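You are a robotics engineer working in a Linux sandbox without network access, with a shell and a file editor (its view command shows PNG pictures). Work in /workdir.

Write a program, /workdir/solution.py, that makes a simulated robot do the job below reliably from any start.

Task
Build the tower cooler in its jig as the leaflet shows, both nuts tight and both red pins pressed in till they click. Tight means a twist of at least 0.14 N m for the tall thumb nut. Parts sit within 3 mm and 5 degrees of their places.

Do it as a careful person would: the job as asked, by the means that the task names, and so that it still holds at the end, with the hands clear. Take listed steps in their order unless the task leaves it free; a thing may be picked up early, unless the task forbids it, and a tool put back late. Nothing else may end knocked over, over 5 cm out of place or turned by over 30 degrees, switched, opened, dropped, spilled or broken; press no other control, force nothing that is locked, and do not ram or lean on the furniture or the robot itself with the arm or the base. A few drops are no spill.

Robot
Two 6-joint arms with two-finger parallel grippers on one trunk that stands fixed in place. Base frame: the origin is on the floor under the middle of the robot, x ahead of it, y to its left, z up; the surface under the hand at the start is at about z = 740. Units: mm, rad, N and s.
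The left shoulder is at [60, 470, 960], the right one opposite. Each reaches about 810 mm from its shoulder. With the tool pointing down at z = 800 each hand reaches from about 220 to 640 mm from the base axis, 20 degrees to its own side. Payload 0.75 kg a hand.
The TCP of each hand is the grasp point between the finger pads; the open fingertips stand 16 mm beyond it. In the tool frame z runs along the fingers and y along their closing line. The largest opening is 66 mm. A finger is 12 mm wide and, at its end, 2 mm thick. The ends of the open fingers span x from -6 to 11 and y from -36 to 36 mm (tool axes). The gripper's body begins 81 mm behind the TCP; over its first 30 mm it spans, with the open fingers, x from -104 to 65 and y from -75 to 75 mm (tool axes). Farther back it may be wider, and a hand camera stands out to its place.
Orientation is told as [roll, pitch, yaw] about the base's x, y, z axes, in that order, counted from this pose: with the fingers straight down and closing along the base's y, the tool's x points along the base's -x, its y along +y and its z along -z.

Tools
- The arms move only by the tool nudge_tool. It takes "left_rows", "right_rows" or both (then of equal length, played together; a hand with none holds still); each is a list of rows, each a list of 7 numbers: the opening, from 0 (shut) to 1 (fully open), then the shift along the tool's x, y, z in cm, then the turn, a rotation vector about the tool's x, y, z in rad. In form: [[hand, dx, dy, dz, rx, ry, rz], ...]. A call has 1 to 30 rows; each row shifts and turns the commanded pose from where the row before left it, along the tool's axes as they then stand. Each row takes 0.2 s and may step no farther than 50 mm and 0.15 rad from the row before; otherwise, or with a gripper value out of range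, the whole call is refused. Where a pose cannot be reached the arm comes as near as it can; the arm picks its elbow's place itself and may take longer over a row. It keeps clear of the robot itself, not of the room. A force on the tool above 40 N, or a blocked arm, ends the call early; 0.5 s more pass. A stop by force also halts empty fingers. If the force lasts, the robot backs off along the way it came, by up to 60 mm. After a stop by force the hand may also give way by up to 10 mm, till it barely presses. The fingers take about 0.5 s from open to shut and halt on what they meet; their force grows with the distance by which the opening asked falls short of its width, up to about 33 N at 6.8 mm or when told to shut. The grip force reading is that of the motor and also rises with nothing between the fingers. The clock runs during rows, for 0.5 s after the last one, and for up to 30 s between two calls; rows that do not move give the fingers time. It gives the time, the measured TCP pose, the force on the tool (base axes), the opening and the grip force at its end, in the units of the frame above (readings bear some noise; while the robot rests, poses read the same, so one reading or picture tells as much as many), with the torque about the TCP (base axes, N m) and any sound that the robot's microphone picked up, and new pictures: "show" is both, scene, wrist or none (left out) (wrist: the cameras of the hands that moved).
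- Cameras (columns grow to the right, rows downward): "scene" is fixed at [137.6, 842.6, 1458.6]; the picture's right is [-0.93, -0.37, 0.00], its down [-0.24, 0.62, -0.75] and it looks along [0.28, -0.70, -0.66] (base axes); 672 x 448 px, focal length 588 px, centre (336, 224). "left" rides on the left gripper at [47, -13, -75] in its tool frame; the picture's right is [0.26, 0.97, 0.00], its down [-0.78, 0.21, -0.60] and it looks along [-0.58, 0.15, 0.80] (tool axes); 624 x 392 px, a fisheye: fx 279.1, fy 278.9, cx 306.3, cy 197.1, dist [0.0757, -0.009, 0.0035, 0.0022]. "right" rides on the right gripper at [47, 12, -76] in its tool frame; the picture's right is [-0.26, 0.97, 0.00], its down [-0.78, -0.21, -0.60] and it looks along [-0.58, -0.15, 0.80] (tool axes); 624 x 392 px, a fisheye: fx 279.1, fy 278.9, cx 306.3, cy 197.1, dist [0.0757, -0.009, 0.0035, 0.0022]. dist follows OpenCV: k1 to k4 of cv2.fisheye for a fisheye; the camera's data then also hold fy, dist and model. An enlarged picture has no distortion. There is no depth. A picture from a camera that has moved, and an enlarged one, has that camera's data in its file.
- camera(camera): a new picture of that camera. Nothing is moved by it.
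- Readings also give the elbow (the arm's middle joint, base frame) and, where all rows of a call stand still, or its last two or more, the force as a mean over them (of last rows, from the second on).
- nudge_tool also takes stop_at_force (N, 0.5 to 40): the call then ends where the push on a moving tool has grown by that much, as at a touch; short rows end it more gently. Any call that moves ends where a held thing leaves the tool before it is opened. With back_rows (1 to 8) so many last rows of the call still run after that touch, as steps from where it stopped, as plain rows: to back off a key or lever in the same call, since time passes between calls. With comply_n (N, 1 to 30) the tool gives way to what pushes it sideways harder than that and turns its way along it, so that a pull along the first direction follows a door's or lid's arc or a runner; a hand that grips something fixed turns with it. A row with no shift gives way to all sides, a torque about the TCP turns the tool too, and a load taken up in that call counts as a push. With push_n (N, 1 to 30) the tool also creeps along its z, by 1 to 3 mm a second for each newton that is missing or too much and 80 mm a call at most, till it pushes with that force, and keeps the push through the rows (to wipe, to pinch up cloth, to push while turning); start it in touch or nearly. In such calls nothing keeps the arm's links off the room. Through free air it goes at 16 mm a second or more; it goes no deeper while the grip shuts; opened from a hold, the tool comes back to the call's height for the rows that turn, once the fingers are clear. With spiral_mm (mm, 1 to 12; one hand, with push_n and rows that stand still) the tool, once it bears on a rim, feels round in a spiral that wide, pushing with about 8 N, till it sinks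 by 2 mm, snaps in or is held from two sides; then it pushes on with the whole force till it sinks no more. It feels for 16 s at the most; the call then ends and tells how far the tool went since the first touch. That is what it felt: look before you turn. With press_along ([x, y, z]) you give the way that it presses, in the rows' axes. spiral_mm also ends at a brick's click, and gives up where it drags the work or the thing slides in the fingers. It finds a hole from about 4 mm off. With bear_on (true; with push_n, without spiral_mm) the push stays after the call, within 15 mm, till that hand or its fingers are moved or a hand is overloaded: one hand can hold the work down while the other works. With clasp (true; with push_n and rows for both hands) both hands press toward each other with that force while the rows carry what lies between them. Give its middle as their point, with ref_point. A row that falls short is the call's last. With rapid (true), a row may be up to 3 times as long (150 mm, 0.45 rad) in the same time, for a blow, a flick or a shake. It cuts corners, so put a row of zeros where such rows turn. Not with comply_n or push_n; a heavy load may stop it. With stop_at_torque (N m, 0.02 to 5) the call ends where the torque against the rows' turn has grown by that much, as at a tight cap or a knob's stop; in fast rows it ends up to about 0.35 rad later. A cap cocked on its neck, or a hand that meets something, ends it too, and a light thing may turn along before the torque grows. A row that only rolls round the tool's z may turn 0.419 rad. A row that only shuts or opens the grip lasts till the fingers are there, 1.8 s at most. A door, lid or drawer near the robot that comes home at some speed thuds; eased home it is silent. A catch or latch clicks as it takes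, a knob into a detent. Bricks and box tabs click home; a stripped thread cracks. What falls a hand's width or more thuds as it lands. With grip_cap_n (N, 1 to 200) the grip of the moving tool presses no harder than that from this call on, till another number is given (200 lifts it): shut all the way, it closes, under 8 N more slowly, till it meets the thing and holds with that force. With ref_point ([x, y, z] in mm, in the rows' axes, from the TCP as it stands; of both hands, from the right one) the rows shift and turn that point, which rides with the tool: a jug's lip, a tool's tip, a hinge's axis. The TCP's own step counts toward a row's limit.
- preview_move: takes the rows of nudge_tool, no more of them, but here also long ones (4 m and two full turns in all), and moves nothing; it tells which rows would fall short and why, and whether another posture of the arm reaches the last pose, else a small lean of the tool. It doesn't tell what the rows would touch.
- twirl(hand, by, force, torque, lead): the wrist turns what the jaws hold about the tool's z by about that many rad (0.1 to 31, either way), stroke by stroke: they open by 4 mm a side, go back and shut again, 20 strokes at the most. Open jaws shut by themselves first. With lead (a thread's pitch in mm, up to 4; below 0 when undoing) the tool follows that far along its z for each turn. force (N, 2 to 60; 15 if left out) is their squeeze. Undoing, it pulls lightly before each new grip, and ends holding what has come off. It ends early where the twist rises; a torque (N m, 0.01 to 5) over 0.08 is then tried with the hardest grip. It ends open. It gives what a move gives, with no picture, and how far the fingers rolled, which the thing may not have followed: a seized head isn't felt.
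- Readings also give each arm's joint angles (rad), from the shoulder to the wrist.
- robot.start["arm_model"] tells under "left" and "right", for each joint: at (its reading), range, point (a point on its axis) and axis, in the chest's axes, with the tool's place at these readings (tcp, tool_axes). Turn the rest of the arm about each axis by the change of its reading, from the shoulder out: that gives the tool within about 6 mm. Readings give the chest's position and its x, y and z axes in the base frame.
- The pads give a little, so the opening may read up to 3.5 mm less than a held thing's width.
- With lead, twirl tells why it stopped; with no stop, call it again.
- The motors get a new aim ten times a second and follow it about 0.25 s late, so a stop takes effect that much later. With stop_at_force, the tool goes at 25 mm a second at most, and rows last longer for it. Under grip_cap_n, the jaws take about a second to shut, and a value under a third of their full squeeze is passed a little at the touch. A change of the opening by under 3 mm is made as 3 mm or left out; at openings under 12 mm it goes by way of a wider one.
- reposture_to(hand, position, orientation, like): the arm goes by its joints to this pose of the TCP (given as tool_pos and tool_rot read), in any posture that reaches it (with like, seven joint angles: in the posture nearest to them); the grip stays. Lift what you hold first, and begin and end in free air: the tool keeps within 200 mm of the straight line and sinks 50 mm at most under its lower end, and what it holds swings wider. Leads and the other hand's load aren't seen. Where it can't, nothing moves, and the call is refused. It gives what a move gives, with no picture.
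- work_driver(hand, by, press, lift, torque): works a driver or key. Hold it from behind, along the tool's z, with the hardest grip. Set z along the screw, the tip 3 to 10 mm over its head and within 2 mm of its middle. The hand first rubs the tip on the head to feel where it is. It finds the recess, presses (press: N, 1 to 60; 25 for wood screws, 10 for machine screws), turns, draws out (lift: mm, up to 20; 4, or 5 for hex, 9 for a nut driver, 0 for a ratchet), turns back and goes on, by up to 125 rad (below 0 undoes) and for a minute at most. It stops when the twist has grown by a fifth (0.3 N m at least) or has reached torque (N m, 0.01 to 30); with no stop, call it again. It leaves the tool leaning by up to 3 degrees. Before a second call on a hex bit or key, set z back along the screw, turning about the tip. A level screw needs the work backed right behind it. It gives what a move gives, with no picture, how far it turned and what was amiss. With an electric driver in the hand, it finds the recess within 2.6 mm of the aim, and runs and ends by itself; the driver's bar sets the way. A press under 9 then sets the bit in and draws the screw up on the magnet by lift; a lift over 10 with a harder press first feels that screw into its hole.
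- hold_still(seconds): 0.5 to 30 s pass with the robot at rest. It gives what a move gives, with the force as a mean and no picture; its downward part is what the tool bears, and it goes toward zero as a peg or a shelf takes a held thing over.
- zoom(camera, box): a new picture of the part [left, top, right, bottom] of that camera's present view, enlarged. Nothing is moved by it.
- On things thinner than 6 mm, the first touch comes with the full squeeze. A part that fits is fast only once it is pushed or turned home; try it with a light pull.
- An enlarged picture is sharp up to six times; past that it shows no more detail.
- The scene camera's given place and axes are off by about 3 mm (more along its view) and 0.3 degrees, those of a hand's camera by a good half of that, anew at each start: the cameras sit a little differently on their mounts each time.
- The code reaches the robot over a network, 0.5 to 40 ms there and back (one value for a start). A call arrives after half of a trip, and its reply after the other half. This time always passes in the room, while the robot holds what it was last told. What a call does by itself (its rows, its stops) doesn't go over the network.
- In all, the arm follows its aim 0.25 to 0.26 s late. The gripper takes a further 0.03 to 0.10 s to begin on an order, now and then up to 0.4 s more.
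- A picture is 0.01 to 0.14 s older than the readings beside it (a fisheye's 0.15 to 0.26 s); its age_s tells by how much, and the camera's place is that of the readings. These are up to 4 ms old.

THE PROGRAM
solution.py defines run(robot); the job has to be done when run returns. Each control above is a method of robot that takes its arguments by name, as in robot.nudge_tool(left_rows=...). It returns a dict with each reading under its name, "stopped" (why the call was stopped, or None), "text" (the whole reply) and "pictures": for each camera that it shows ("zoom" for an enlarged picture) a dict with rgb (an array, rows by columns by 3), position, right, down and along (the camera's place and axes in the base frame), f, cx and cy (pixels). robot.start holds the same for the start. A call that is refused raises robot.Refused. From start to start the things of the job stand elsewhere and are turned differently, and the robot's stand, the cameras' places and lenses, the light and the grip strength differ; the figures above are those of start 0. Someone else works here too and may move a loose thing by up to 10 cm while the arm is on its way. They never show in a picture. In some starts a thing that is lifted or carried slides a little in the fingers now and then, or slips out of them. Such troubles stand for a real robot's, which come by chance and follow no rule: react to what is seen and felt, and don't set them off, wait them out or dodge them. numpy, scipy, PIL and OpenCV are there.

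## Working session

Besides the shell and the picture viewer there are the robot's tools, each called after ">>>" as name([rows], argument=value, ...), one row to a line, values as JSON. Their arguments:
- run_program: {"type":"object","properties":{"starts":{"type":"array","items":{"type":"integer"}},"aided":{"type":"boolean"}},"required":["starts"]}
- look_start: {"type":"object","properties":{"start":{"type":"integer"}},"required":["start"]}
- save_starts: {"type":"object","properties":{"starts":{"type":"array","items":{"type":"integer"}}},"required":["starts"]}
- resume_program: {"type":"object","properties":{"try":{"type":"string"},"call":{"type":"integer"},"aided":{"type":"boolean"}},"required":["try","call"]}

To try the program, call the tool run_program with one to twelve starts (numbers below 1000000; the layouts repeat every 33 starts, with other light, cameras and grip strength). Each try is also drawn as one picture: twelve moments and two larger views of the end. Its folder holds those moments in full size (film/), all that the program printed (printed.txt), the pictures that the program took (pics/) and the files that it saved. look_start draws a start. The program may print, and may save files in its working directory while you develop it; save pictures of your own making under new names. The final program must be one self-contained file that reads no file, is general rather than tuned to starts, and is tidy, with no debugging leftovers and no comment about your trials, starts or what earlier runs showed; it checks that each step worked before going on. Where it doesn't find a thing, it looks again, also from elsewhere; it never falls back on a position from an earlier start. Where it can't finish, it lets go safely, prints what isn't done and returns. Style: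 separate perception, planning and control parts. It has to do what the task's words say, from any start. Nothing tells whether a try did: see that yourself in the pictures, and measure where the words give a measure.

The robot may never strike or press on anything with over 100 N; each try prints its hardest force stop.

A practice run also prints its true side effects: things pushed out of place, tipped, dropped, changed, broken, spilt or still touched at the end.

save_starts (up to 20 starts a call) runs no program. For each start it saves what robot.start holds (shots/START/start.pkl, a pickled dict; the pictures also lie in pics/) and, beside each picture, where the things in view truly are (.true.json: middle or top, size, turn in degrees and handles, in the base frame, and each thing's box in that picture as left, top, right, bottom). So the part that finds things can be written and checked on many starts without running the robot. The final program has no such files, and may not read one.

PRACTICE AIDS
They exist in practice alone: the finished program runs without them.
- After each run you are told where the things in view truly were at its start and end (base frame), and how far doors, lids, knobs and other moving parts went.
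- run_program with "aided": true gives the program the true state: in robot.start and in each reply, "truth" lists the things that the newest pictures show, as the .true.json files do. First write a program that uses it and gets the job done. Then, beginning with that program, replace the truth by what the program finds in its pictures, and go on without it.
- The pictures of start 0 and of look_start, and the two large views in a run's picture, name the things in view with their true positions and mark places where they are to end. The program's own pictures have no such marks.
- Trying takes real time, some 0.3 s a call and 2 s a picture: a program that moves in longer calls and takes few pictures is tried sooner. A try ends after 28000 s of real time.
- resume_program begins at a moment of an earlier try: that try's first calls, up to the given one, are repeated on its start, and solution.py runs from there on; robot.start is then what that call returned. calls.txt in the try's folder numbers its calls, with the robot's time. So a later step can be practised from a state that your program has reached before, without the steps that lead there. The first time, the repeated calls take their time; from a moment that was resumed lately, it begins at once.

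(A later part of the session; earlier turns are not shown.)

```bash
cd /workdir; cat src/f_plan.py
```

```text
# =====================================================================================
# Planning: room, viewpoints, routes and grips
# =====================================================================================

class Mishap(Exception):
    """A step went otherwise than planned; it may work when tried again."""


TRUNK = Shape().box((0, 181), 600, (TABLE, 845)).box((0, 140), (380, 560), (845, 960)).box((0, 140), (-560, -380), (845, 960)).done(50)
HAND_CLOUD = palm_shape().add(FINGERS[0], shift(y=FULL_OPENING / 2)).add(FINGERS[1], shift(y=-FULL_OPENING / 2)).done(16).cloud


def lean_of(T):
    return np.arccos(np.clip(-T[..., 2, 2], -1, 1))


class Room:
    """The space that the things leave free as they stand now, above the given floor."""

    def __init__(self, world, apart=(), floor=TABLE, spare=2.0, more=()):
        self.clouds = [carry(thing.where(), thing.shape.cloud) for thing in world.things
                       if thing not in apart and not isinstance(thing.parent, Hand)] + list(more)
        self.lows, self.highs = (np.reshape([limit(cloud, 0) for cloud in self.clouds], (-1, 3)) for limit in (np.min, np.max))
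        self.floor, self.spare = floor, spare

    def distance(self, shape, W, limit, floor_spare=0.0):
        corners = carry(W, shape.corners)
        low, high = corners.min(0), corners.max(0)
        least = min(limit, low[2] - self.floor + floor_spare)
        for index in np.flatnonzero((self.lows < high + limit).all(1) & (self.highs > low - limit).all(1)):
            cloud = self.clouds[index]
            cloud = cloud[((cloud > low - limit) & (cloud < high + limit)).all(1)]
            if len(cloud) and least > -3:
                least = min(least, shape.distance(carry(inv(W), cloud), max(least, 0.1)))
        return least

    def top(self, spot, reach):
        """The height of the highest thing near the spot."""
        return max((cloud[np.linalg.norm(cloud[:, :2] - spot[:2], axis=1) < reach, 2].max(initial=TABLE) for cloud in self.clouds), default=TABLE)

    def clearance(self, chain, q, opening, limit=8.0, load=None):
        """The room round the arm; the farther a link is from the fingers, the more it needs."""
        forearm, T, _, _ = chain.links(q)
        bodies = [(shape, T @ U, 0.0, 3.0) for shape, U in fingers_at(opening)]
        bodies += [(PALM, T, self.spare, 0.0), (FOREARM, forearm, 10.0, 0.0)]
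        limit = TRUNK.distance(carry(chain.pose(q - chain.offset.value), HAND_CLOUD), limit + 2) - 2
        if load is not None:
            bodies.append((load.shape, T @ load.T, 0.0, 0.0))
            limit = TRUNK.distance(carry(T @ load.T, load.shape.corners), limit)
        for shape, W, spare, floor_spare in bodies:
            limit = min(limit, self.distance(shape, W, limit + spare, floor_spare) - spare)
            if limit < -2:
                break
        return limit


def neighbours(world, thing, within):
    """The loose parts that come so near the thing."""
    cloud = carry(thing.where(), thing.shape.cloud)
    return [other for other in world.things if other is not thing and other.parent is None and other.kind in PARTS
            and other.shape.distance(carry(inv(other.T), cloud), within) < within]


def is_covered(world, thing):
    """Whether a loose part lies on the thing."""
    room = Room(world, set(world.things) - set(neighbours(world, thing, 4)), floor=0)
    return any(room.distance(thing.shape, shift(z=rise) @ thing.where(), 1) < -1.5 for rise in (5, 10, 16))


def steepness(way):
    """The cost of looking at something from this way, when a view from straight above is best."""
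    return (np.arccos(min(way[2], 1)) / 0.4) ** 2


def slant(way, best=rad(25)):
    """The same, when a view from aside is best."""
    return ((np.arccos(min(way[2], 1)) - best) / 0.25) ** 2


def viewpoint(room, hand, point, distance, unlike=(), dislike=steepness):
    """Joint angles at which the camera looks at the point from a way that is liked, otherwise than from the given tool poses."""
    chain, eye, squint = hand.chain, hand.mount.T[:3, 3], rad(14)
    back = np.arctan2(*(chain.shoulder - point)[1::-1])
    ways = [(0.0, 0.0)] + list(itertools.product(rad([14, 27, 40, 52]), back + rad([0, 45, -45, 100, -100, 180])))
    turns = np.array([rot_z(side) @ rot_y(tilt) @ rot_z(roll) @ POINTING_DOWN @ rot_y(squint)
                      for tilt, side in ways for roll in rad(24) * np.arange(15)])
    poses = np.array([pose(R, point - R @ (eye + distance * rot_y(-squint)[:, 2])) for R in turns])
    angles, rays = chain.joints(poses), turns @ rot_y(-squint)[:, 2]
    cost = chain.strain(poses) + np.repeat([dislike(-ray) for ray in rays[::15]], 15)
    cost += 0.4 * np.abs(angles - hand.joints()).max(1)
    for T in unlike:
        cost += 3 * np.exp(np.einsum("ijk,jk->i", turns, T[:3, :3]) - 3)
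        cost += 2 * np.exp(-(np.linalg.norm(rays - T[:3, :3] @ rot_y(-squint)[:, 2], axis=1) / 0.25) ** 2)
    for index in np.argsort(cost)[:60]:
        if np.isfinite(cost[index]) and room.clearance(chain, angles[index], FULL_OPENING, 25) > 20:
            return angles[index]
    return None


def between(chain, a, b, pitch=12.0):
    """Joint angles from a to b, b included, in small steps of the tool."""
    travel = norm(chain.pose(a)[:3, 3] - chain.pose(b)[:3, 3]) + 150 * np.abs(b - a).max()
    return list(np.linspace(a, b, int(travel / pitch) + 2)[1:])


def straight(chain, A, B, pitch=5.0):
    """Joint angles along the tool's straight line from A to B, B included."""
    change = gap(A, B)
    count = int((norm(change[:3]) + 150 * norm(change[3:])) / pitch) + 1
    return list(chain.joints(np.array([A @ step(change * t) for t in np.arange(1, count + 1) / count]), 602))


def route(room, hand, start, end, opening):
    """The lowest way between two postures that keeps clear of everything."""
    chain = hand.chain
    A, B = chain.pose(start), chain.pose(end)
    if norm(A[:3, 3] - B[:3, 3]) < 1 and np.abs(start - end).max() < 0.01:
        return [end]
    roomy = 14.0
    ends = [room.clearance(chain, q, opening, roomy, hand.load) for q in (start, end)]

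    def free(path, widening):
        tools = np.array([chain.pose(q)[:3, 3] for q in [start] + path])
        run = np.cumsum(np.linalg.norm(np.diff(tools, axis=0), axis=1) + 60 * np.abs(np.diff([start] + path, axis=0)).max(1))
        need = np.minimum(roomy, np.minimum(ends[0] + widening * run, ends[1] + widening * (run[-1] - run)) - 1.5)
        need = np.maximum(need, min(*ends, 3.5) - 1.5)
        order = np.argsort(np.arange(len(path)) * 0.618 % 1)
        return all(room.clearance(chain, path[i], opening, max(need[i], 0) + 0.5, hand.load) >= need[i] for i in order)

    def rise(T, level, backwards):
        way = -T[:3, 2] if backwards else UP
        return shift(*(way * max(level - T[2, 3], 0) / max(way[2], 0.5))) @ T

    lowest = min(A[2, 3], B[2, 3])
    levels = lowest + np.array([0, 25, 55, 90, 130, 175, 230, 300])
    for widening, level, backwards in itertools.product((0.08, 0.02, -0.03), levels, (False, True)):
        up, down = (straight(chain, T, rise(T, level, backwards), 10) for T in (A, B))
        path = up + between(chain, up[-1], down[-1]) + down[-2::-1] + [end]
        if free(path, widening):
            return path
    raise Mishap(f"no free way for the {hand.name} hand")


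class Holds:
    """What it costs one hand to hold a kind of part at each of some poses, by each of its grips.

    The tool has to get to the given heights over the pose and `back` behind it. Reach is
    weighed at once; room is checked only for the holds that come into question.
    Grips that are given have been taken already, and make do with less room."""

    def __init__(self, room, hand, kind, poses, heights, back, gap_mm, lean_weight, grips=None):
        self.room, self.hand, self.heights, self.back, self.gap = room, hand, heights, back, gap_mm
        self.grips, self.need = (kind.grips, 0.8) if grips is None else (grips, -0.7)
        self.parts = np.array(poses)[:, None] @ kind.twins
        self.tools = self.parts[:, None] @ np.array([grip.T for grip in self.grips])[:, None]
        lean = lean_of(self.tools)
        self.cost = np.where(lean < rad(80), lean_weight * lean ** 2, np.inf)
        for cost, tools in zip(self.cost, self.tools):
            able = np.isfinite(cost)
            cost[able] += np.max([hand.chain.strain(T) for T in self.stations(tools[able])], axis=0)
        for T in hand.shunned:
            near = np.linalg.norm(self.tools[..., :3, 3] - T[:3, 3], axis=-1) < 70
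            self.cost += 6 * near * np.exp(4 * (np.einsum("...jk,jk", self.tools[..., :3, :3], T[:3, :3]) - 3))
        self.checked = np.zeros(self.cost.shape, bool)

    def stations(self, T):
        return [shift(z=h) @ T for h in self.heights] + ([T @ shift(z=-self.back)] if self.back else [])

    def best(self):
        """The least cost for each pose and grip."""
        return self.cost.min(2)

    def cheapest(self, extra=0.0):
        """The index of the best hold, with an extra cost for each pose; None if there is none."""
        while True:
            costs = self.best() + np.reshape(extra, (-1, 1))
            place, grip = np.unravel_index(costs.argmin(), costs.shape)
            if not np.isfinite(costs.min()):
                return None
            if self.confirm(place, grip):
                return self.choice(place, grip)

    def choice(self, place, grip):
        return place, grip, int(self.cost[place, grip].argmin())

    def confirm(self, place, grip):
        """Whether the best twin's cost already counts its room; if not, it does from now on."""
        index, chain = self.choice(place, grip), self.hand.chain
        if self.checked[index]:
            return True
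        room, width = 5.0, self.grips[grip].width
        tool, wide = self.tools[index], min(width + 2 * self.gap, FULL_OPENING)
        on_the_way = [(tool @ shift(z=-back), wide) for back in np.arange(14, self.back, 14)]
        for T, opening in [*itertools.product(self.stations(tool), (wide, width - 2)), *on_the_way]:
            room = min(room, self.room.clearance(chain, chain.joints(T), opening, room)) if room > self.need else room
        self.cost[index] += ((5 - room) / 2.5) ** 2 if room > self.need else np.inf
        self.checked[index] = True
        return False


class Transfer:
    """One hand's move of a part from one of the `take` poses to one of the `put` poses, in one grip."""

    def __init__(self, take, put):
        self.take, self.put, self.hand = take, put, take.hand
        self.liking = np.array([grip.cost for grip in take.grips])

    def costs(self):
        """The cost for each pair of poses and each grip."""
        return self.take.best()[:, None] + self.put.best()[None] + self.liking

    def confirm(self, source, target, grip):
        return self.take.confirm(source, grip) and self.put.confirm(target, grip)

    def plan(self, source, target, grip, cost):
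        index, part, chosen = self.take.choice(source, grip), self.take.parts[source, 0], self.take.grips[grip]
        return Move(self.hand, Grip(inv(part) @ self.take.tools[index], chosen.width, chosen.cost), self.put.parts[target, 0], cost)


class Move:
    """Which hand takes a part in which grip, and where it puts it."""

    def __init__(self, hand, grip, target, cost):
        self.hand, self.grip, self.target, self.cost = hand, grip, target, cost


def cheapest(*stages):
    """The first move of the best chain, or None. A stage holds each hand's transfer, and ends where the next begins."""
    while True:
        costs, onward = [np.array([transfer.costs() for transfer in stage]) for stage in stages], [np.zeros(1)]
        for cost in costs[::-1]:
            onward.insert(0, (cost.min((0, 3)) + onward[0]).min(1))
        if not np.isfinite(onward[0][0]):
            return None
        source, chain = 0, []
        for stage, cost, rest in zip(stages, costs, onward[1:]):
            total = cost[:, source] + rest[:, None]
            which, target, grip = np.unravel_index(total.argmin(), total.shape)
            chain.append((stage[which], source, target, grip))
            source = target
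        if all(transfer.confirm(*index) for transfer, *index in chain):
            return chain[0][0].plan(*chain[0][1:], float(onward[0][0]))


class Planner:
    """Chooses how to get a part to its seat."""

    BACK_OFF, PICK_GAP, RELEASE_GAP = 55.0, 5.0, 3.0

    def __init__(self, world, table):
        self.world, self.table = world, table

    def taking(self, room, hand, kind, poses, lift=30.0):
        return Holds(room, hand, kind, poses, (0, lift), self.BACK_OFF, self.PICK_GAP, 2.0)

    def seating(self, room, hand, seat, target, grips=None):
        heights = seat.short, (seat.short + seat.entry) / 2, seat.entry + 25
        return Holds(room, hand, seat.kind, [target], heights, 0, self.RELEASE_GAP, 4.0, grips)

    def laying(self, room, hand, kind, poses, grips=None):
        return Holds(room, hand, kind, poses, (0, 30), 0, self.PICK_GAP, 2.0, grips)

    def free_spots(self, room, kind, near):
        """Yield points on the table that may have room for the kind, the nearest and roomiest first."""
        table, taken = self.table, np.ones(self.table.SIZE, np.uint8)
        for cloud in room.clouds:
            taken[table.cells(cloud)] = 0
        free = cv2.distanceTransform(cv2.erode(taken, np.ones((3, 3))), cv2.DIST_L2, 5) * table.CELL + table.CELL
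        free = np.minimum(free, table.inland - 10)
        cost = np.linalg.norm(table.points[..., :2] - near[:2], axis=2) + 3 * np.maximum(kind.shape.radius + 30 - free, 0)
        cost[free < kind.shape.radius / 2 + 12] = np.inf
        while np.isfinite(cost.min()):
            spot = table.points[np.unravel_index(cost.argmin(), cost.shape)]
            cost[np.linalg.norm(table.points - spot, axis=2) < 45] = np.inf
            yield spot

    def resting_poses(self, room, thing, near):
        """Where the thing could wait: a pipe in the rack, and any part at free spots, turned every way."""
        kind, poses, upward = thing.kind, [], thing.where()[2, 2]
        if kind is PIPE:
            slots = [self.world.all(RACK)[0].T @ shift(x, 0, 4.5) for x in RACK_PLACES]
            others = [pipe.where()[:3, 3] for pipe in self.world.all(PIPE) if pipe is not thing]
            poses = [W for W in slots if all(norm(other - W[:3, 3]) > 15 for other in others)]
            if upward > 0.7:
                return poses
        rests = kind.rests[:2 if kind is NUT or upward < -0.7 else 1]
        rests = rests + [UPRIGHT] * (kind is PIN and isinstance(thing.parent, Hand))
        if all(abs(rest[2, 2] - upward) > 0.6 for rest in rests):
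            rests.append(kind.nearest_rest(thing.where()))
        for spot, rest in ((spot, rest) for spot in self.free_spots(room, kind, near) for rest in rests):
            middle = carry(rest, kind.shape.middle) * (1, 1, 0)
            yaws = rad(np.arange(0, 360 / (len(kind.twins) if rest[2, 2] > 0.99 else 1), 22.5))
            turned = [pose(rot_z(yaw), spot - rot_z(yaw) @ middle) @ rest for yaw in yaws]
            poses += [W for W in turned if room.distance(kind.shape, W, 9, 20) > 8 and self.table.carries(carry(W, kind.shape.corners))]
            if len(poses) > 80:
                break
        return poses

    def shut_in(self, thing, tower):
        """Whether no hand could take the thing once these clouds stand in the jig, even with all other parts gone."""
        later = Room(self.world, [other for other in self.world.things if other.kind in PARTS], more=tower)
        return not any(self.taking(later, hand, thing.kind, [thing.where()]).cheapest() for hand in self.world.hands)

    def huddle(self, thing, shove):
        """The thing and, with `shove`, the loose parts that lie against it, which the fingers may push aside."""
        return [thing] + (neighbours(self.world, thing, 12) if shove else [])

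    def pulls(self, thing, room):
        """The shifts along the table for which the thing has room."""
        W, middle = thing.where(), thing.middle()
        need = min(2.0, room.distance(thing.shape, W, 4, 20) - 1)

        def free(pull):
            return room.distance(thing.shape, shift(*pull) @ W, 4, 20) > need and self.table.carries(np.array([middle + 1.2 * pull]))

        rays = [[rot_z(way)[:, 0] * length for length in range(10, 161, 10)] for way in rad(np.arange(0, 360, 15))]
        return np.reshape([pull for ray in rays for pull in list(itertools.takewhile(free, ray))[1:]], (-1, 3))

    def drag(self, thing, shove=False):
        """For a thing that no grip reaches: a hand, its pose with the fingertips on the thing, and a shift along the table.

        Best is a shift to where the thing can be gripped, next one toward the place that the hands reach well."""
        world, room = self.world, Room(self.world, self.huddle(thing, shove))
        pulls, spots, options = self.pulls(thing, room), thing.top_spots(), []
        for hand in world.hands if len(pulls) else ():
            if best_poke(room, hand, spots, (30 * UP, 0 * UP), 52)[1] is None:
                continue
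            gain = norm(thing.middle()[:2] - self.meeting_place(hand))
            gain -= np.linalg.norm((thing.middle() + pulls)[:, :2] - self.meeting_place(hand), axis=1)
            options += [(60 - gain[index] / 10, hand, pulls[index]) for index in np.flatnonzero(gain > 8)]
            for taker in world.hands:
                holds = self.taking(room, taker, thing.kind, [shift(*pull) @ thing.where() for pull in pulls])
                for hold in itertools.islice(iter(lambda: holds.cheapest(np.linalg.norm(pulls, axis=1) / 30), None), 3):
                    options.append((holds.cost[hold] + norm(pulls[hold[0]]) / 30, hand, pulls[hold[0]]))
                    holds.cost[np.linalg.norm(pulls - pulls[hold[0]], axis=1) < 25] = np.inf
        tried = []
        for _, hand, pull in sorted(options, key=lambda option: option[0]):
            if len(tried) < 30 and all(other is not hand or norm(pull - before) > 18 for other, before in tried):
                tried.append((hand, pull))
                T = best_poke(room, hand, spots, (30 * UP, 0 * UP, pull / 2, pull), 52)[1]
                if T is not None:
                    return hand, T, pull
        return None if shove else self.drag(thing, True)

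    @staticmethod
    def meeting_place(hand=None):
        """A point that both hands reach well, or this one a little better."""
        return np.array([310.0, -40.0 * hand.chain.side if hand else 0.0])

    def moves(self, thing, seat, tower=(), shove=False):
        """The best direct move of the thing to its seat, and a function for the best first move of a relay.

        `tower` holds the clouds of what will have been built between the relay's two moves."""
        world, kind = self.world, thing.kind
        room, later = Room(world, [thing]), Room(world, [thing], more=tower)
        about = Room(world, self.huddle(thing, shove))
        takes = [self.taking(about, hand, kind, [thing.where()], 45.0 if thing.parent else 30.0) for hand in world.hands]
        seats = [self.seating(later, hand, seat, world.all(JIG)[0].T @ seat.T) for hand in world.hands]

        def by_relay():
            reaching = [take.hand for take in takes if np.isfinite(take.cost).any()]
            poses = self.resting_poses(room, thing, self.meeting_place(reaching[0] if len(reaching) == 1 else None))
            if not poses:
                return None
            lays = [self.laying(room, hand, kind, poses) for hand in world.hands]
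            retakes = [self.taking(later, hand, kind, poses) for hand in world.hands]
            first, second, last = (list(map(Transfer, *ends)) for ends in ((takes, lays), (retakes, lays), (retakes, seats)))
            return cheapest(first, last) or cheapest(first, second, last)

        return cheapest(list(map(Transfer, takes, seats))), by_relay

    def choose(self, things, seat, shove=False):
        """One of the things, its next move (None if no grip reaches it), and whether that leads straight to the seat."""
        things = [thing for thing in things if not is_covered(self.world, thing)] or things
        options = [(thing, *self.moves(thing, seat, shove=shove)) for thing in things]
        options.sort(key=lambda option: option[1].cost if option[1] else np.inf)
        first, direct, _ = options[0]
        if direct is None or direct.cost > 9:
            for thing, _, by_relay in options:
                move = by_relay()
                if move and (direct is None or move.cost + 3 < direct.cost):
                    return thing, move, False
        return (first, direct, True) if direct or shove else self.choose(things, seat, True)


def rolls_about(room, chain, axis, need):
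    """The longest run of free tool poses that roll about the axis with the closing line nearly level."""
    tools = axis @ ROLLS
    angles, best = chain.joints(tools), []
    able = np.isfinite(chain.strain(tools)) & (np.abs(tools[:, 2, 1]) < np.sin(rad(10)))
    free = [ok and room.clearance(chain, q, NUT_HEAD + 5, 4) > need for ok, q in zip(able, angles)]
    for first in np.flatnonzero(free):
        run, after = [first], (first + 1) % len(ROLLS)
        while len(run) < 34 and free[after] and (angles[after, 5] - angles[run[-1], 5]) * chain.side > 0:
            run, after = run + [after], (after + 1) % len(ROLLS)
        best = max(best, run, key=len)
    return tools[best]


def best_stroke(world, nut, foot):
    """The hand and the tool's poses for a long roll that turns the nut, with as little lean as reach allows.

    A deep grip well within reach is tried first, then ever tighter ones."""
    room, best = Room(world, [nut], spare=-1.5), (0.0, None, None)
    for height, reach, need, enough in ((25.5, 580, 2, 11), (29.5, 587, 2, 4), (29.5, 587, 1, 3), (30, 593, 1, 3), (31, 597, -0.5, 0)):
        for hand, side in itertools.product(world.hands, rad(np.arange(0, 360, 6))):
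            axes = np.array([pose(rot_z(side) @ rot_y(lean) @ POINTING_DOWN, foot + height * UP) for lean in rad(np.arange(40))])
            axes = axes @ shift(z=4 - FINGER_TIP)
            within = np.flatnonzero(hand.chain.span(axes) < reach)
            if len(within) and (within[0] or not side):
                tools = rolls_about(room, hand.chain, axes[within[0]], need)
                merit = min(len(tools) - 1, 24) * (1 - 1.5 * lean_of(axes[within[0]]) ** 2 - 0.003 * within[0])
                if merit > best[0]:
                    best = merit, hand, tools
        if best[0] > enough:
            break
    debug("stroke", height, reach, need, best[0])
    return best[1:]


def best_poke(room, hand, points, shifts, most_lean):
    """The cost and the tool's pose with which the fingertips' lowest edge best bears on one of the points, with room for the shifts."""
    ways = itertools.product(rad(np.arange(0, most_lean + 1, 4)), rad(np.arange(0, 360, 15)), rad(np.arange(0, 360, 45)))
    turns = np.array([pose(rot_z(side) @ rot_y(lean) @ POINTING_DOWN @ rot_z(roll)) for lean, side, roll in ways])
    edges = np.c_[-np.tanh(turns[:, 2, :2] / 0.12) * (4.5, POKING_OPENING / 2 + 1), np.full(len(turns), FINGER_TIP)]
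    turns[:, :3, 3] = -np.einsum("ijk,ik->ij", turns[:, :3, :3], edges)
    tools = np.concatenate([shift(*point) @ turns for point in points])
    cost = 6 * lean_of(tools) ** 2 + 12 * tools[:, 2, 1] ** 2 + np.max([hand.chain.strain(shift(*by) @ tools) for by in shifts], axis=0)
    for index in np.argsort(cost)[:min(600, np.isfinite(cost).sum())]:
        if all(room.clearance(hand.chain, hand.chain.joints(shift(*by) @ tools[index]), POKING_OPENING, 4) > 3 for by in shifts[::-1]):
            return cost[index], tools[index]
    return np.inf, None
```

```bash
cd /workdir; cat src/c_kinematics.py src/e_world.py src/e_y_tower.py
```

```text
# =====================================================================================
# Kinematics of one arm
# =====================================================================================

POINTING_DOWN = np.diag([-1.0, 1, -1])


def read_pose(reply, hand):
    R = Rotation.from_euler("xyz", reply[hand + "_tool_rot"]).as_matrix() @ POINTING_DOWN
    return pose(R, reply[hand + "_tool_pos"])


def camera_pose(picture):
    u, _, v = np.linalg.svd(np.array([picture["right"], picture["down"], picture["along"]]).T)
    return pose(u @ v, picture["position"])


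class Chain:
    """Shoulder, elbow and a spherical wrist, always in the posture with the elbow up."""

    UPPER, CRANK, FORE, HAND = np.hypot(300, 60), np.arctan2(60, 300), 300.0, 200.0
    REACH = 599.0
    LOW = np.array([-2.9, -1.7, 0.2, -2.75, 0.2, -3.0])
    HIGH = np.array([2.9, 1.2, 2.8, 2.75, 2.12, 3.0])

    def __init__(self, hand, offset):
        self.side, self.offset = 1 if hand == "right" else -1, offset
        self.shoulder = np.array([60.0, -470.0 * self.side, 960.0])

    def links(self, q):
        """The forearm's frame, the tool's pose, and each joint's axis and a point on it."""
        s = self.side
        swing = rot_z(s * q[0])
        elbow = self.shoulder + swing @ rot_y(q[1]) @ (60.0, 0, 300.0)
        fore = swing @ rot_y(q[1] + q[2])
        wrist = elbow + self.FORE * fore[:, 2]
        rolled = fore @ rot_z(s * q[3])
        R = rolled @ rot_y(q[4]) @ rot_z(s * q[5])
        axes = [s * UP, swing[:, 1], swing[:, 1], s * fore[:, 2], rolled[:, 1], s * R[:, 2]]
        points = [self.shoulder, self.shoulder, elbow, wrist, wrist, wrist]
        return pose(fore, elbow), pose(R, wrist + self.HAND * R[:, 2]), np.array(axes), np.array(points)

    def pose(self, q):
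        return self.links(q)[1]

    def slopes(self, q):
        """The tool's step, in its own axes, for a turn of each joint."""
        _, T, axes, points = self.links(q)
        return np.c_[np.cross(axes, T[:3, 3] - points) @ T[:3, :3], axes @ T[:3, :3]].T

    def span(self, T):
        return np.linalg.norm(T[..., :3, 3] - self.HAND * T[..., :3, 2] - self.shoulder, axis=-1)

    def joints(self, T, reach=605.5):
        """The angles for one pose or an array of them; a wrist beyond the reach is drawn in."""
        x, y, z = np.moveaxis(T[..., :3, 3] - self.HAND * T[..., :3, 2] - self.shoulder, -1, 0)
        d = np.clip(self.span(T), 50, reach)
        swing = np.arctan2(y, x)
        lift = np.arctan2(np.hypot(x, y), z) - self.CRANK - np.arccos(
            (self.UPPER ** 2 + d * d - self.FORE ** 2) / (2 * self.UPPER * d))
        bend = self.CRANK + np.arccos((d * d - self.UPPER ** 2 - self.FORE ** 2) / (2 * self.UPPER * self.FORE))
        ca, sa, cp, sp = np.cos(swing), np.sin(swing), np.cos(lift + bend), np.sin(lift + bend)
        fore = np.stack([ca * cp, sa * cp, -sp, -sa, ca, 0 * ca, ca * sp, sa * sp, cp], -1)
        M = fore.reshape(*fore.shape[:-1], 3, 3) @ T[..., :3, :3]
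        return np.stack([self.side * swing, lift, bend, self.side * np.arctan2(M[..., 1, 2], M[..., 0, 2]),
                         np.arccos(np.clip(M[..., 2, 2], -1, 1)),
                         self.side * np.arctan2(M[..., 2, 1], -M[..., 2, 0])], -1)

    def strain(self, T):
        """How awkward the posture is: 0 when easy, infinite out of reach."""
        q, spare = self.joints(T) - self.offset.value, self.REACH - self.span(T)
        room = np.minimum(q - self.LOW, self.HIGH - q)
        cost = (np.maximum(1 - room / 0.3, 0) ** 2).sum(-1) * 2 + np.maximum(1 - spare / 30, 0) ** 3 * 6
        return np.where((room.min(-1) > 0) & (spare > 0), cost + 0.25 * q[..., 3] ** 2, np.inf)


# =====================================================================================
# Perception: a Kalman filter over the arms' errors and the things' poses
# =====================================================================================

class Angles:
    """Errors of the six joints' readings."""

    def __init__(self):
        self.value = np.zeros(6)

    def correct(self, change):
        self.value = self.value + change


class Frame:
    def __init__(self, T):
        self.T = T

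    def correct(self, change):
        self.T = self.T @ step(change)


class Thing(Frame):
    """Its pose is told in the base frame, or in that of its parent: a hand or a fixture."""

    def __init__(self, kind, T):
        super().__init__(T)
        self.kind, self.parent, self.home, self.thread, self.tints = kind, None, None, None, []

    @property
    def shape(self):
        return self.kind.shape

    def where(self):
        return self.T if self.parent is None else self.parent.where() @ self.T

    def middle(self):
        return carry(self.where(), self.shape.middle)

    def top_spots(self):
        """Points on its upper side where a fingertip can bear on it."""
        cloud, middle = carry(self.where(), self.shape.cloud), self.middle()
        along = self.where()[:3, np.ptp(self.shape.corners, axis=0).argmax()] * (1, 1, 0)
        spots = [middle + along * side * self.shape.radius for side in ((0, -0.4, 0.4) if self.kind in PLATES else (0,))]
        if self.kind is PIPE:
            spots = carry(self.where(), [(0, 0, 3), (0, LEG, 45), (0, -LEG, 45)])
        return [np.r_[spot[:2], cloud[np.linalg.norm(cloud[:, :2] - spot[:2], axis=1) < 6, 2].max(initial=TABLE)] for spot in spots]


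class Hand:
    """What is known of one hand: its readings, their errors, its camera's mount and its load."""

    OFFSET = np.diag(rad([0.7, 0.5, 0.5, 3.0, 3.0, 3.0]) ** 2)
    SLOP = np.diag(rad([0.06, 0.06, 0.08, 0.25, 0.25, 0.25]) ** 2)
    MOUNT = spread(1.5, 0.2)

    def __init__(self, name, start):
        self.name, self.lens = name, start["pictures"][name]
        self.given_mount = inv(read_pose(start, name)) @ camera_pose(self.lens)
        self.offset, self.slop, self.mount = Angles(), Angles(), Frame(self.given_mount)
        self.chain = Chain(name, self.offset)
        self.read(start)
        self.slop_at, self.load, self.shunned = self.reading, None, []

    def read(self, reply):
        self.reading = self.chain.joints(read_pose(reply, self.name))
        self.width = reply[self.name + "_width"]

    def error(self):
        return self.offset.value + self.slop.value

    def joints(self):
        return self.reading + self.error()

    def where(self):
        return self.chain.pose(self.joints())


def on_table(T, shift_mm, turn_deg, loose=0.15):
    """The covariance of a thing at T that may slide and turn on the table."""
    axes = np.kron(np.eye(2), T[:3, :3].T)
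    return axes @ np.diag(np.r_[shift_mm, shift_mm, loose, rad([loose, loose, turn_deg])] ** 2) @ axes.T


class World:
    """All that is known of the scene, with one covariance for all of it."""

    MISFIT = spread(0.2, 0.2)

    def __init__(self, start):
        self.unknowns, self.P, self.things = [], np.zeros((0, 0)), []
        self.hands = [Hand(name, start) for name in ("left", "right")]
        for hand in self.hands:
            self.distrust(hand)

    def distrust(self, hand):
        """Forget all that has been learnt about the hand's errors."""
        hand.offset.value, hand.slop.value, hand.mount.T = np.zeros(6), np.zeros(6), hand.given_mount
        for unknown, doubt in ((hand.offset, hand.OFFSET), (hand.slop, hand.SLOP), (hand.mount, hand.MOUNT)):
            self.renew(unknown, doubt)

    def renew(self, unknown, doubt):
        """Forget what ties the unknown to all others, and give it this covariance."""
        if unknown not in self.unknowns:
            unknown.slot = slice(len(self.P), len(self.P) + 6)
            self.unknowns.append(unknown)
            self.P = np.pad(self.P, (0, 6))
        self.P[unknown.slot] = self.P[:, unknown.slot] = 0
        self.loosen(unknown, doubt)

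    def loosen(self, unknown, doubt):
        self.P[unknown.slot, unknown.slot] += doubt

    def put(self, thing, T, doubt, parent=None):
        if thing not in self.things:
            self.things.append(thing)
        for hand in self.hands:
            hand.load = thing if hand is parent else None if hand.load is thing else hand.load
        thing.T, thing.parent = T, parent
        self.renew(thing, doubt)
        return thing

    def forget(self, thing):
        self.put(thing, thing.where(), np.zeros((6, 6)))
        self.things.remove(thing)

    def all(self, kind):
        return [thing for thing in self.things if thing.kind is kind]

    def missing(self, kinds=PARTS):
        return [kind for kind in kinds if len(self.all(kind)) < kind.count]

    def moved(self, hand, reading):
        """The part of a hand's error that hangs on its posture fades as the arm moves."""
        keep = np.exp(-np.abs(reading - hand.slop_at).max() / 0.8)
        slot, hand.slop_at = hand.slop.slot, reading
        hand.slop.value = hand.slop.value * keep
        self.P[slot] *= keep
        self.P[:, slot] *= keep
        self.loosen(hand.slop, (1 - keep ** 2) * hand.SLOP)

    def update(self, model, seen, gain, misfit):
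        """Take in a pose. `model` gives its expected value and slopes; `gain` is what it tells."""
        total = np.zeros(len(self.P))
        for _ in range(3):
            expected, H = model()
            S = H @ self.P @ H.T + misfit
            K = np.linalg.solve(S, H @ self.P).T
            change = K @ (gap(expected, seen) + H @ total) - total
            for unknown in self.unknowns:
                if change[unknown.slot].any():
                    unknown.correct(change[unknown.slot])
            total += change
        self.P -= K @ (S - np.linalg.inv(gain + np.linalg.inv(S))) @ K.T
        self.P = (self.P + self.P.T) / 2

    def aim_view(self, view):
        """Bring the view's camera pose up to date."""
        self.moved(view.hand, view.reading)
        view.at = view.hand.chain.pose(view.reading + view.hand.error()) @ view.hand.mount.T

    def camera_slopes(self, view, T, held=False):
        hand, H = view.hand, np.zeros((6, len(self.P)))
        H[:, hand.mount.slot] = -adjoint(inv(T))
        if not held:
            slopes = hand.chain.slopes(view.reading + hand.error())
            H[:, hand.offset.slot] = H[:, hand.slop.slot] = -adjoint(inv(hand.mount.T @ T)) @ slopes
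        return H

    def expect(self, view, thing):
        """The thing's pose in the view's axes, and its slopes over the unknowns."""
        self.aim_view(view)
        held = thing.parent is view.hand
        T = inv(view.hand.mount.T) @ thing.T if held else inv(view.at) @ thing.where()
        H = self.camera_slopes(view, T, held)
        H[:, thing.slot] = np.eye(6)
        if isinstance(thing.parent, Thing):
            H[:, thing.parent.slot] = adjoint(inv(thing.T))
        return T, H

    def camera_doubt(self, view, T):
        """What the hand's errors alone add to the covariance of a pose T in the view's axes."""
        H = self.camera_slopes(view, T)
        return H @ self.P @ H.T + self.MISFIT

    def in_front(self, view, shape, T, apart=()):
        """The things that may hide part of the shape, in the view's axes."""
        middle, found = carry(T, shape.middle), []
        for thing in self.things:
            if thing in apart or (isinstance(thing.parent, Hand) and thing.parent is not view.hand):
                continue
            U = inv(view.hand.mount.T) @ thing.T if thing.parent is view.hand else inv(view.at) @ thing.where()
            other = carry(U, thing.shape.middle)
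            along = np.clip(other @ middle / (middle @ middle), 0, 1)
            if norm(other - along * middle) < thing.shape.radius + along * shape.radius:
                found.append((thing.shape, U, 0.5 if thing.parent is view.hand else -0.3))
        return found

    def hidden(self, thing, eye):
        """How much of the thing the others hide from the eye."""
        points = carry(thing.where(), thing.shape.cloud[::len(thing.shape.cloud) // 60 + 1])
        backs = [(other.shape, inv(other.where())) for other in self.things if other is not thing]
        return np.any([shape.hides(carry(back, eye), carry(back, points)) for shape, back in backs], axis=0).mean()

    def match(self, view, thing, shape=None, apart=(), play=0.0, **where):
        """Fit the thing to the view within what the filter and some more play allow; nothing is taken in."""
        shape = shape or thing.shape
        T, H = self.expect(view, thing)
        others = self.in_front(view, shape, T, (thing, *apart))
        return seek(view, shape, T, H @ self.P @ H.T + self.MISFIT + play, others, **where)

    def match_widely(self, view, thing, play, changes, good):
        """Unless the thing matches well as expected, try it changed in these ways; it gets the play if that helps."""
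        fit, T = self.match(view, thing), self.expect(view, thing)[0]
        if fit.score < good:
            other = max((self.match(view, thing, play=play, start=T @ change, most=28) for change in changes), key=lambda f: f.score)
            if other.score > fit.score + 0.07:
                debug("widely", round(fit.score, 2), round(other.score, 2))
                self.loosen(thing, play)
                return other
        return fit

    def accept(self, view, thing, fit):
        """Take in a fit. The size of a small round thing tells little about how far away it is."""
        depth = np.r_[inv(fit.T)[:3, 3], 0, 0, 0] * 0.2 / thing.shape.radius * thing.kind.round
        self.update(lambda: self.expect(view, thing), fit.T, fit.info, self.MISFIT + np.outer(depth, depth))

    def observe(self, view, thing, least=0.35, **how):
        """Fit the thing, and take the fit in if it matches well enough."""
        fit = self.match(view, thing, **how)
        if fit.score >= least:
            self.accept(view, thing, fit)
        return fit


# =====================================================================================
# Perception: the tower so far, and the part in the hand
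# =====================================================================================

class Tower:
    """The jig and the parts that have been put into it, by their seats."""

    def __init__(self, world):
        self.world, self.jig, self.parts = world, world.all(JIG)[0], {}

    def enter(self, seat, thing, target):
        """Note that the thing has been let go at this twin of the seat's pose."""
        self.parts[seat], thing.home, thing.thread = thing, seat.home @ inv(seat.T) @ target, None
        self.settle(seat, seat.travel)

    def settle(self, seat, height=0.0):
        """Take the seat's part to be in its place, but for the play that it has there."""
        thing = self.parts[seat]
        play = PIPE_IN_SLOT if thing.kind is PIPE else spread((0.5, 0.5, 0.2), (0.3, 0.3, 0.6))
        self.world.put(thing, shift(z=height) @ thing.home, play, self.jig)

    def see(self, view, apart=None):
        """Fit the jig together with all that is built in it."""
        whole, parts = Shape().add(JIG.shape, pose()), [thing for thing in self.parts.values() if thing is not apart]
        for thing in parts:
            whole.add(thing.shape, thing.T)
        fit = self.world.observe(view, self.jig, 0.3, shape=whole.done(1000), apart=parts)
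        debug("jig fit", round(fit.score, 2), fit.samples, self.jig.T[:3, 3])

    def bias(self, view, seat):
        """How far the parts that guide into the seat stand off their places, at its mouth."""
        shifts = []
        for guide in (thing for thing in self.parts.values() if thing.kind is seat.guide):
            self.world.loosen(guide, spread(0.1, (0.1, 0.4, 0.2)) if guide.kind is PIPE else spread((0.3, 0.3, 0), (0, 0, 0.2)))
            fit = self.world.observe(view, guide, 0.5)
            shifts.append(carry(guide.T @ inv(guide.home), seat.mouth) - seat.mouth)
            debug("  guide", round(fit.score, 2), fit.samples, shifts[-1])
        return np.clip(np.mean(shifts or [np.zeros(3)], axis=0), -1.5, 1.5) * (1, 1, 0)

    def locate(self, view, seat, expected):
        """Fit the seat's part at the expected height over its home, or wherever else it shows better; gives whether it is seen."""
        world, thing = self.world, self.parts[seat]

        def place(height):
            doubt = spread((0.8, 0.8, 1.2), 2.0) if height == expected else spread((1.5, 1.5, 2), 4)
            return world.put(thing, shift(z=height) @ thing.home, doubt, self.jig)

        def merit(height):
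            fit = world.match(view, place(height))
            aside = norm(gap(self.jig.T @ thing.home, view.at @ fit.T)[:2])
            return fit.score * (aside < 6) + (height == expected) * (0.2 if thing.kind is PIPE else 0.06)

        self.see(view, thing)
        place(max([expected, *np.arange(0.01, seat.travel + seat.entry + 3, 3)], key=merit))
        fit = world.observe(view, thing, 0.42)
        debug("seated fit", round(fit.score, 2), fit.samples, show(gap(thing.home, thing.T)))
        debug_view(world, view, "seated")
        return fit.score >= 0.42 and self.height(seat) > -4.5

    def height(self, seat):
        """How high the seat's part is over its home."""
        return gap(self.parts[seat].home, self.parts[seat].T)[2]

    def in_line(self, seat):
        """Whether the seat's part stands upright in its guides, at whatever height."""
        off = gap(self.parts[seat].home, self.parts[seat].T)
        return norm(off[:2]) < 2.8 and norm(off[3:5]) < rad(7)

    def sits(self, seat, height=0.0):
        """Whether the seat's part is at this height over its home."""
        thing = self.parts[seat]
        off = gap(shift(z=height) @ thing.home, thing.T)
        return norm(off[:2]) < 2.5 and -3.5 < off[2] < 2.5 and norm(off[3:]) < rad(4)


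def play_in_grip(thing, shift_mm, turn_deg):
    """The covariance of a held part from its play about the pads, told in the tool's axes."""
    axes = adjoint(inv(thing.T) @ shift(z=FINGER_TIP - 5))
    return axes @ spread(np.array(shift_mm), np.array(turn_deg)) @ axes.T


def see_load(world, view, thing):
    """Fit the held part, which may have slid, swung or rolled in the fingers."""
    world.loosen(thing, play_in_grip(thing, (0.7, 0.1, 0.7), (0.4, 1.5, 0.4)))
    before = thing.T
    changes = [inv(thing.T) @ turn_about((0, 0, FINGER_TIP - 5), (0, swing, roll)) @ thing.T
               for swing in range(-24, 25, 6) for roll in ((0, -6, 6) if thing.kind is PIPE else (0,))]
    fit = world.match_widely(view, thing, play_in_grip(thing, (3, 0.3, 3), (1.5, 9, 4)), changes, 0.7)
    if fit.score > 0.3:
        world.accept(view, thing, fit)
    debug("load fit", round(fit.score, 2), fit.samples, show(gap(inv(before), inv(thing.T))))


def match_lying(world, view, thing):
    """Fit a part on the table, which may have been nudged, and may lie tipped or on the edge of something."""
    world.loosen(thing, on_table(thing.T, 2.5, 6 if thing.kind.round else 2.5, 0))
    tilts = [turn_about(thing.shape.middle, 10 * rot_z(side)[:, 0] @ thing.T[:3, :3]) for side in rad(np.arange(0, 360, 45))]
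    on_end = thing.kind.round and abs(thing.T[2, 2]) > 0.99
    return world.match_widely(view, thing, about_middle(thing.shape, 2, 7), tilts, 0.0 if on_end else 0.55)
```

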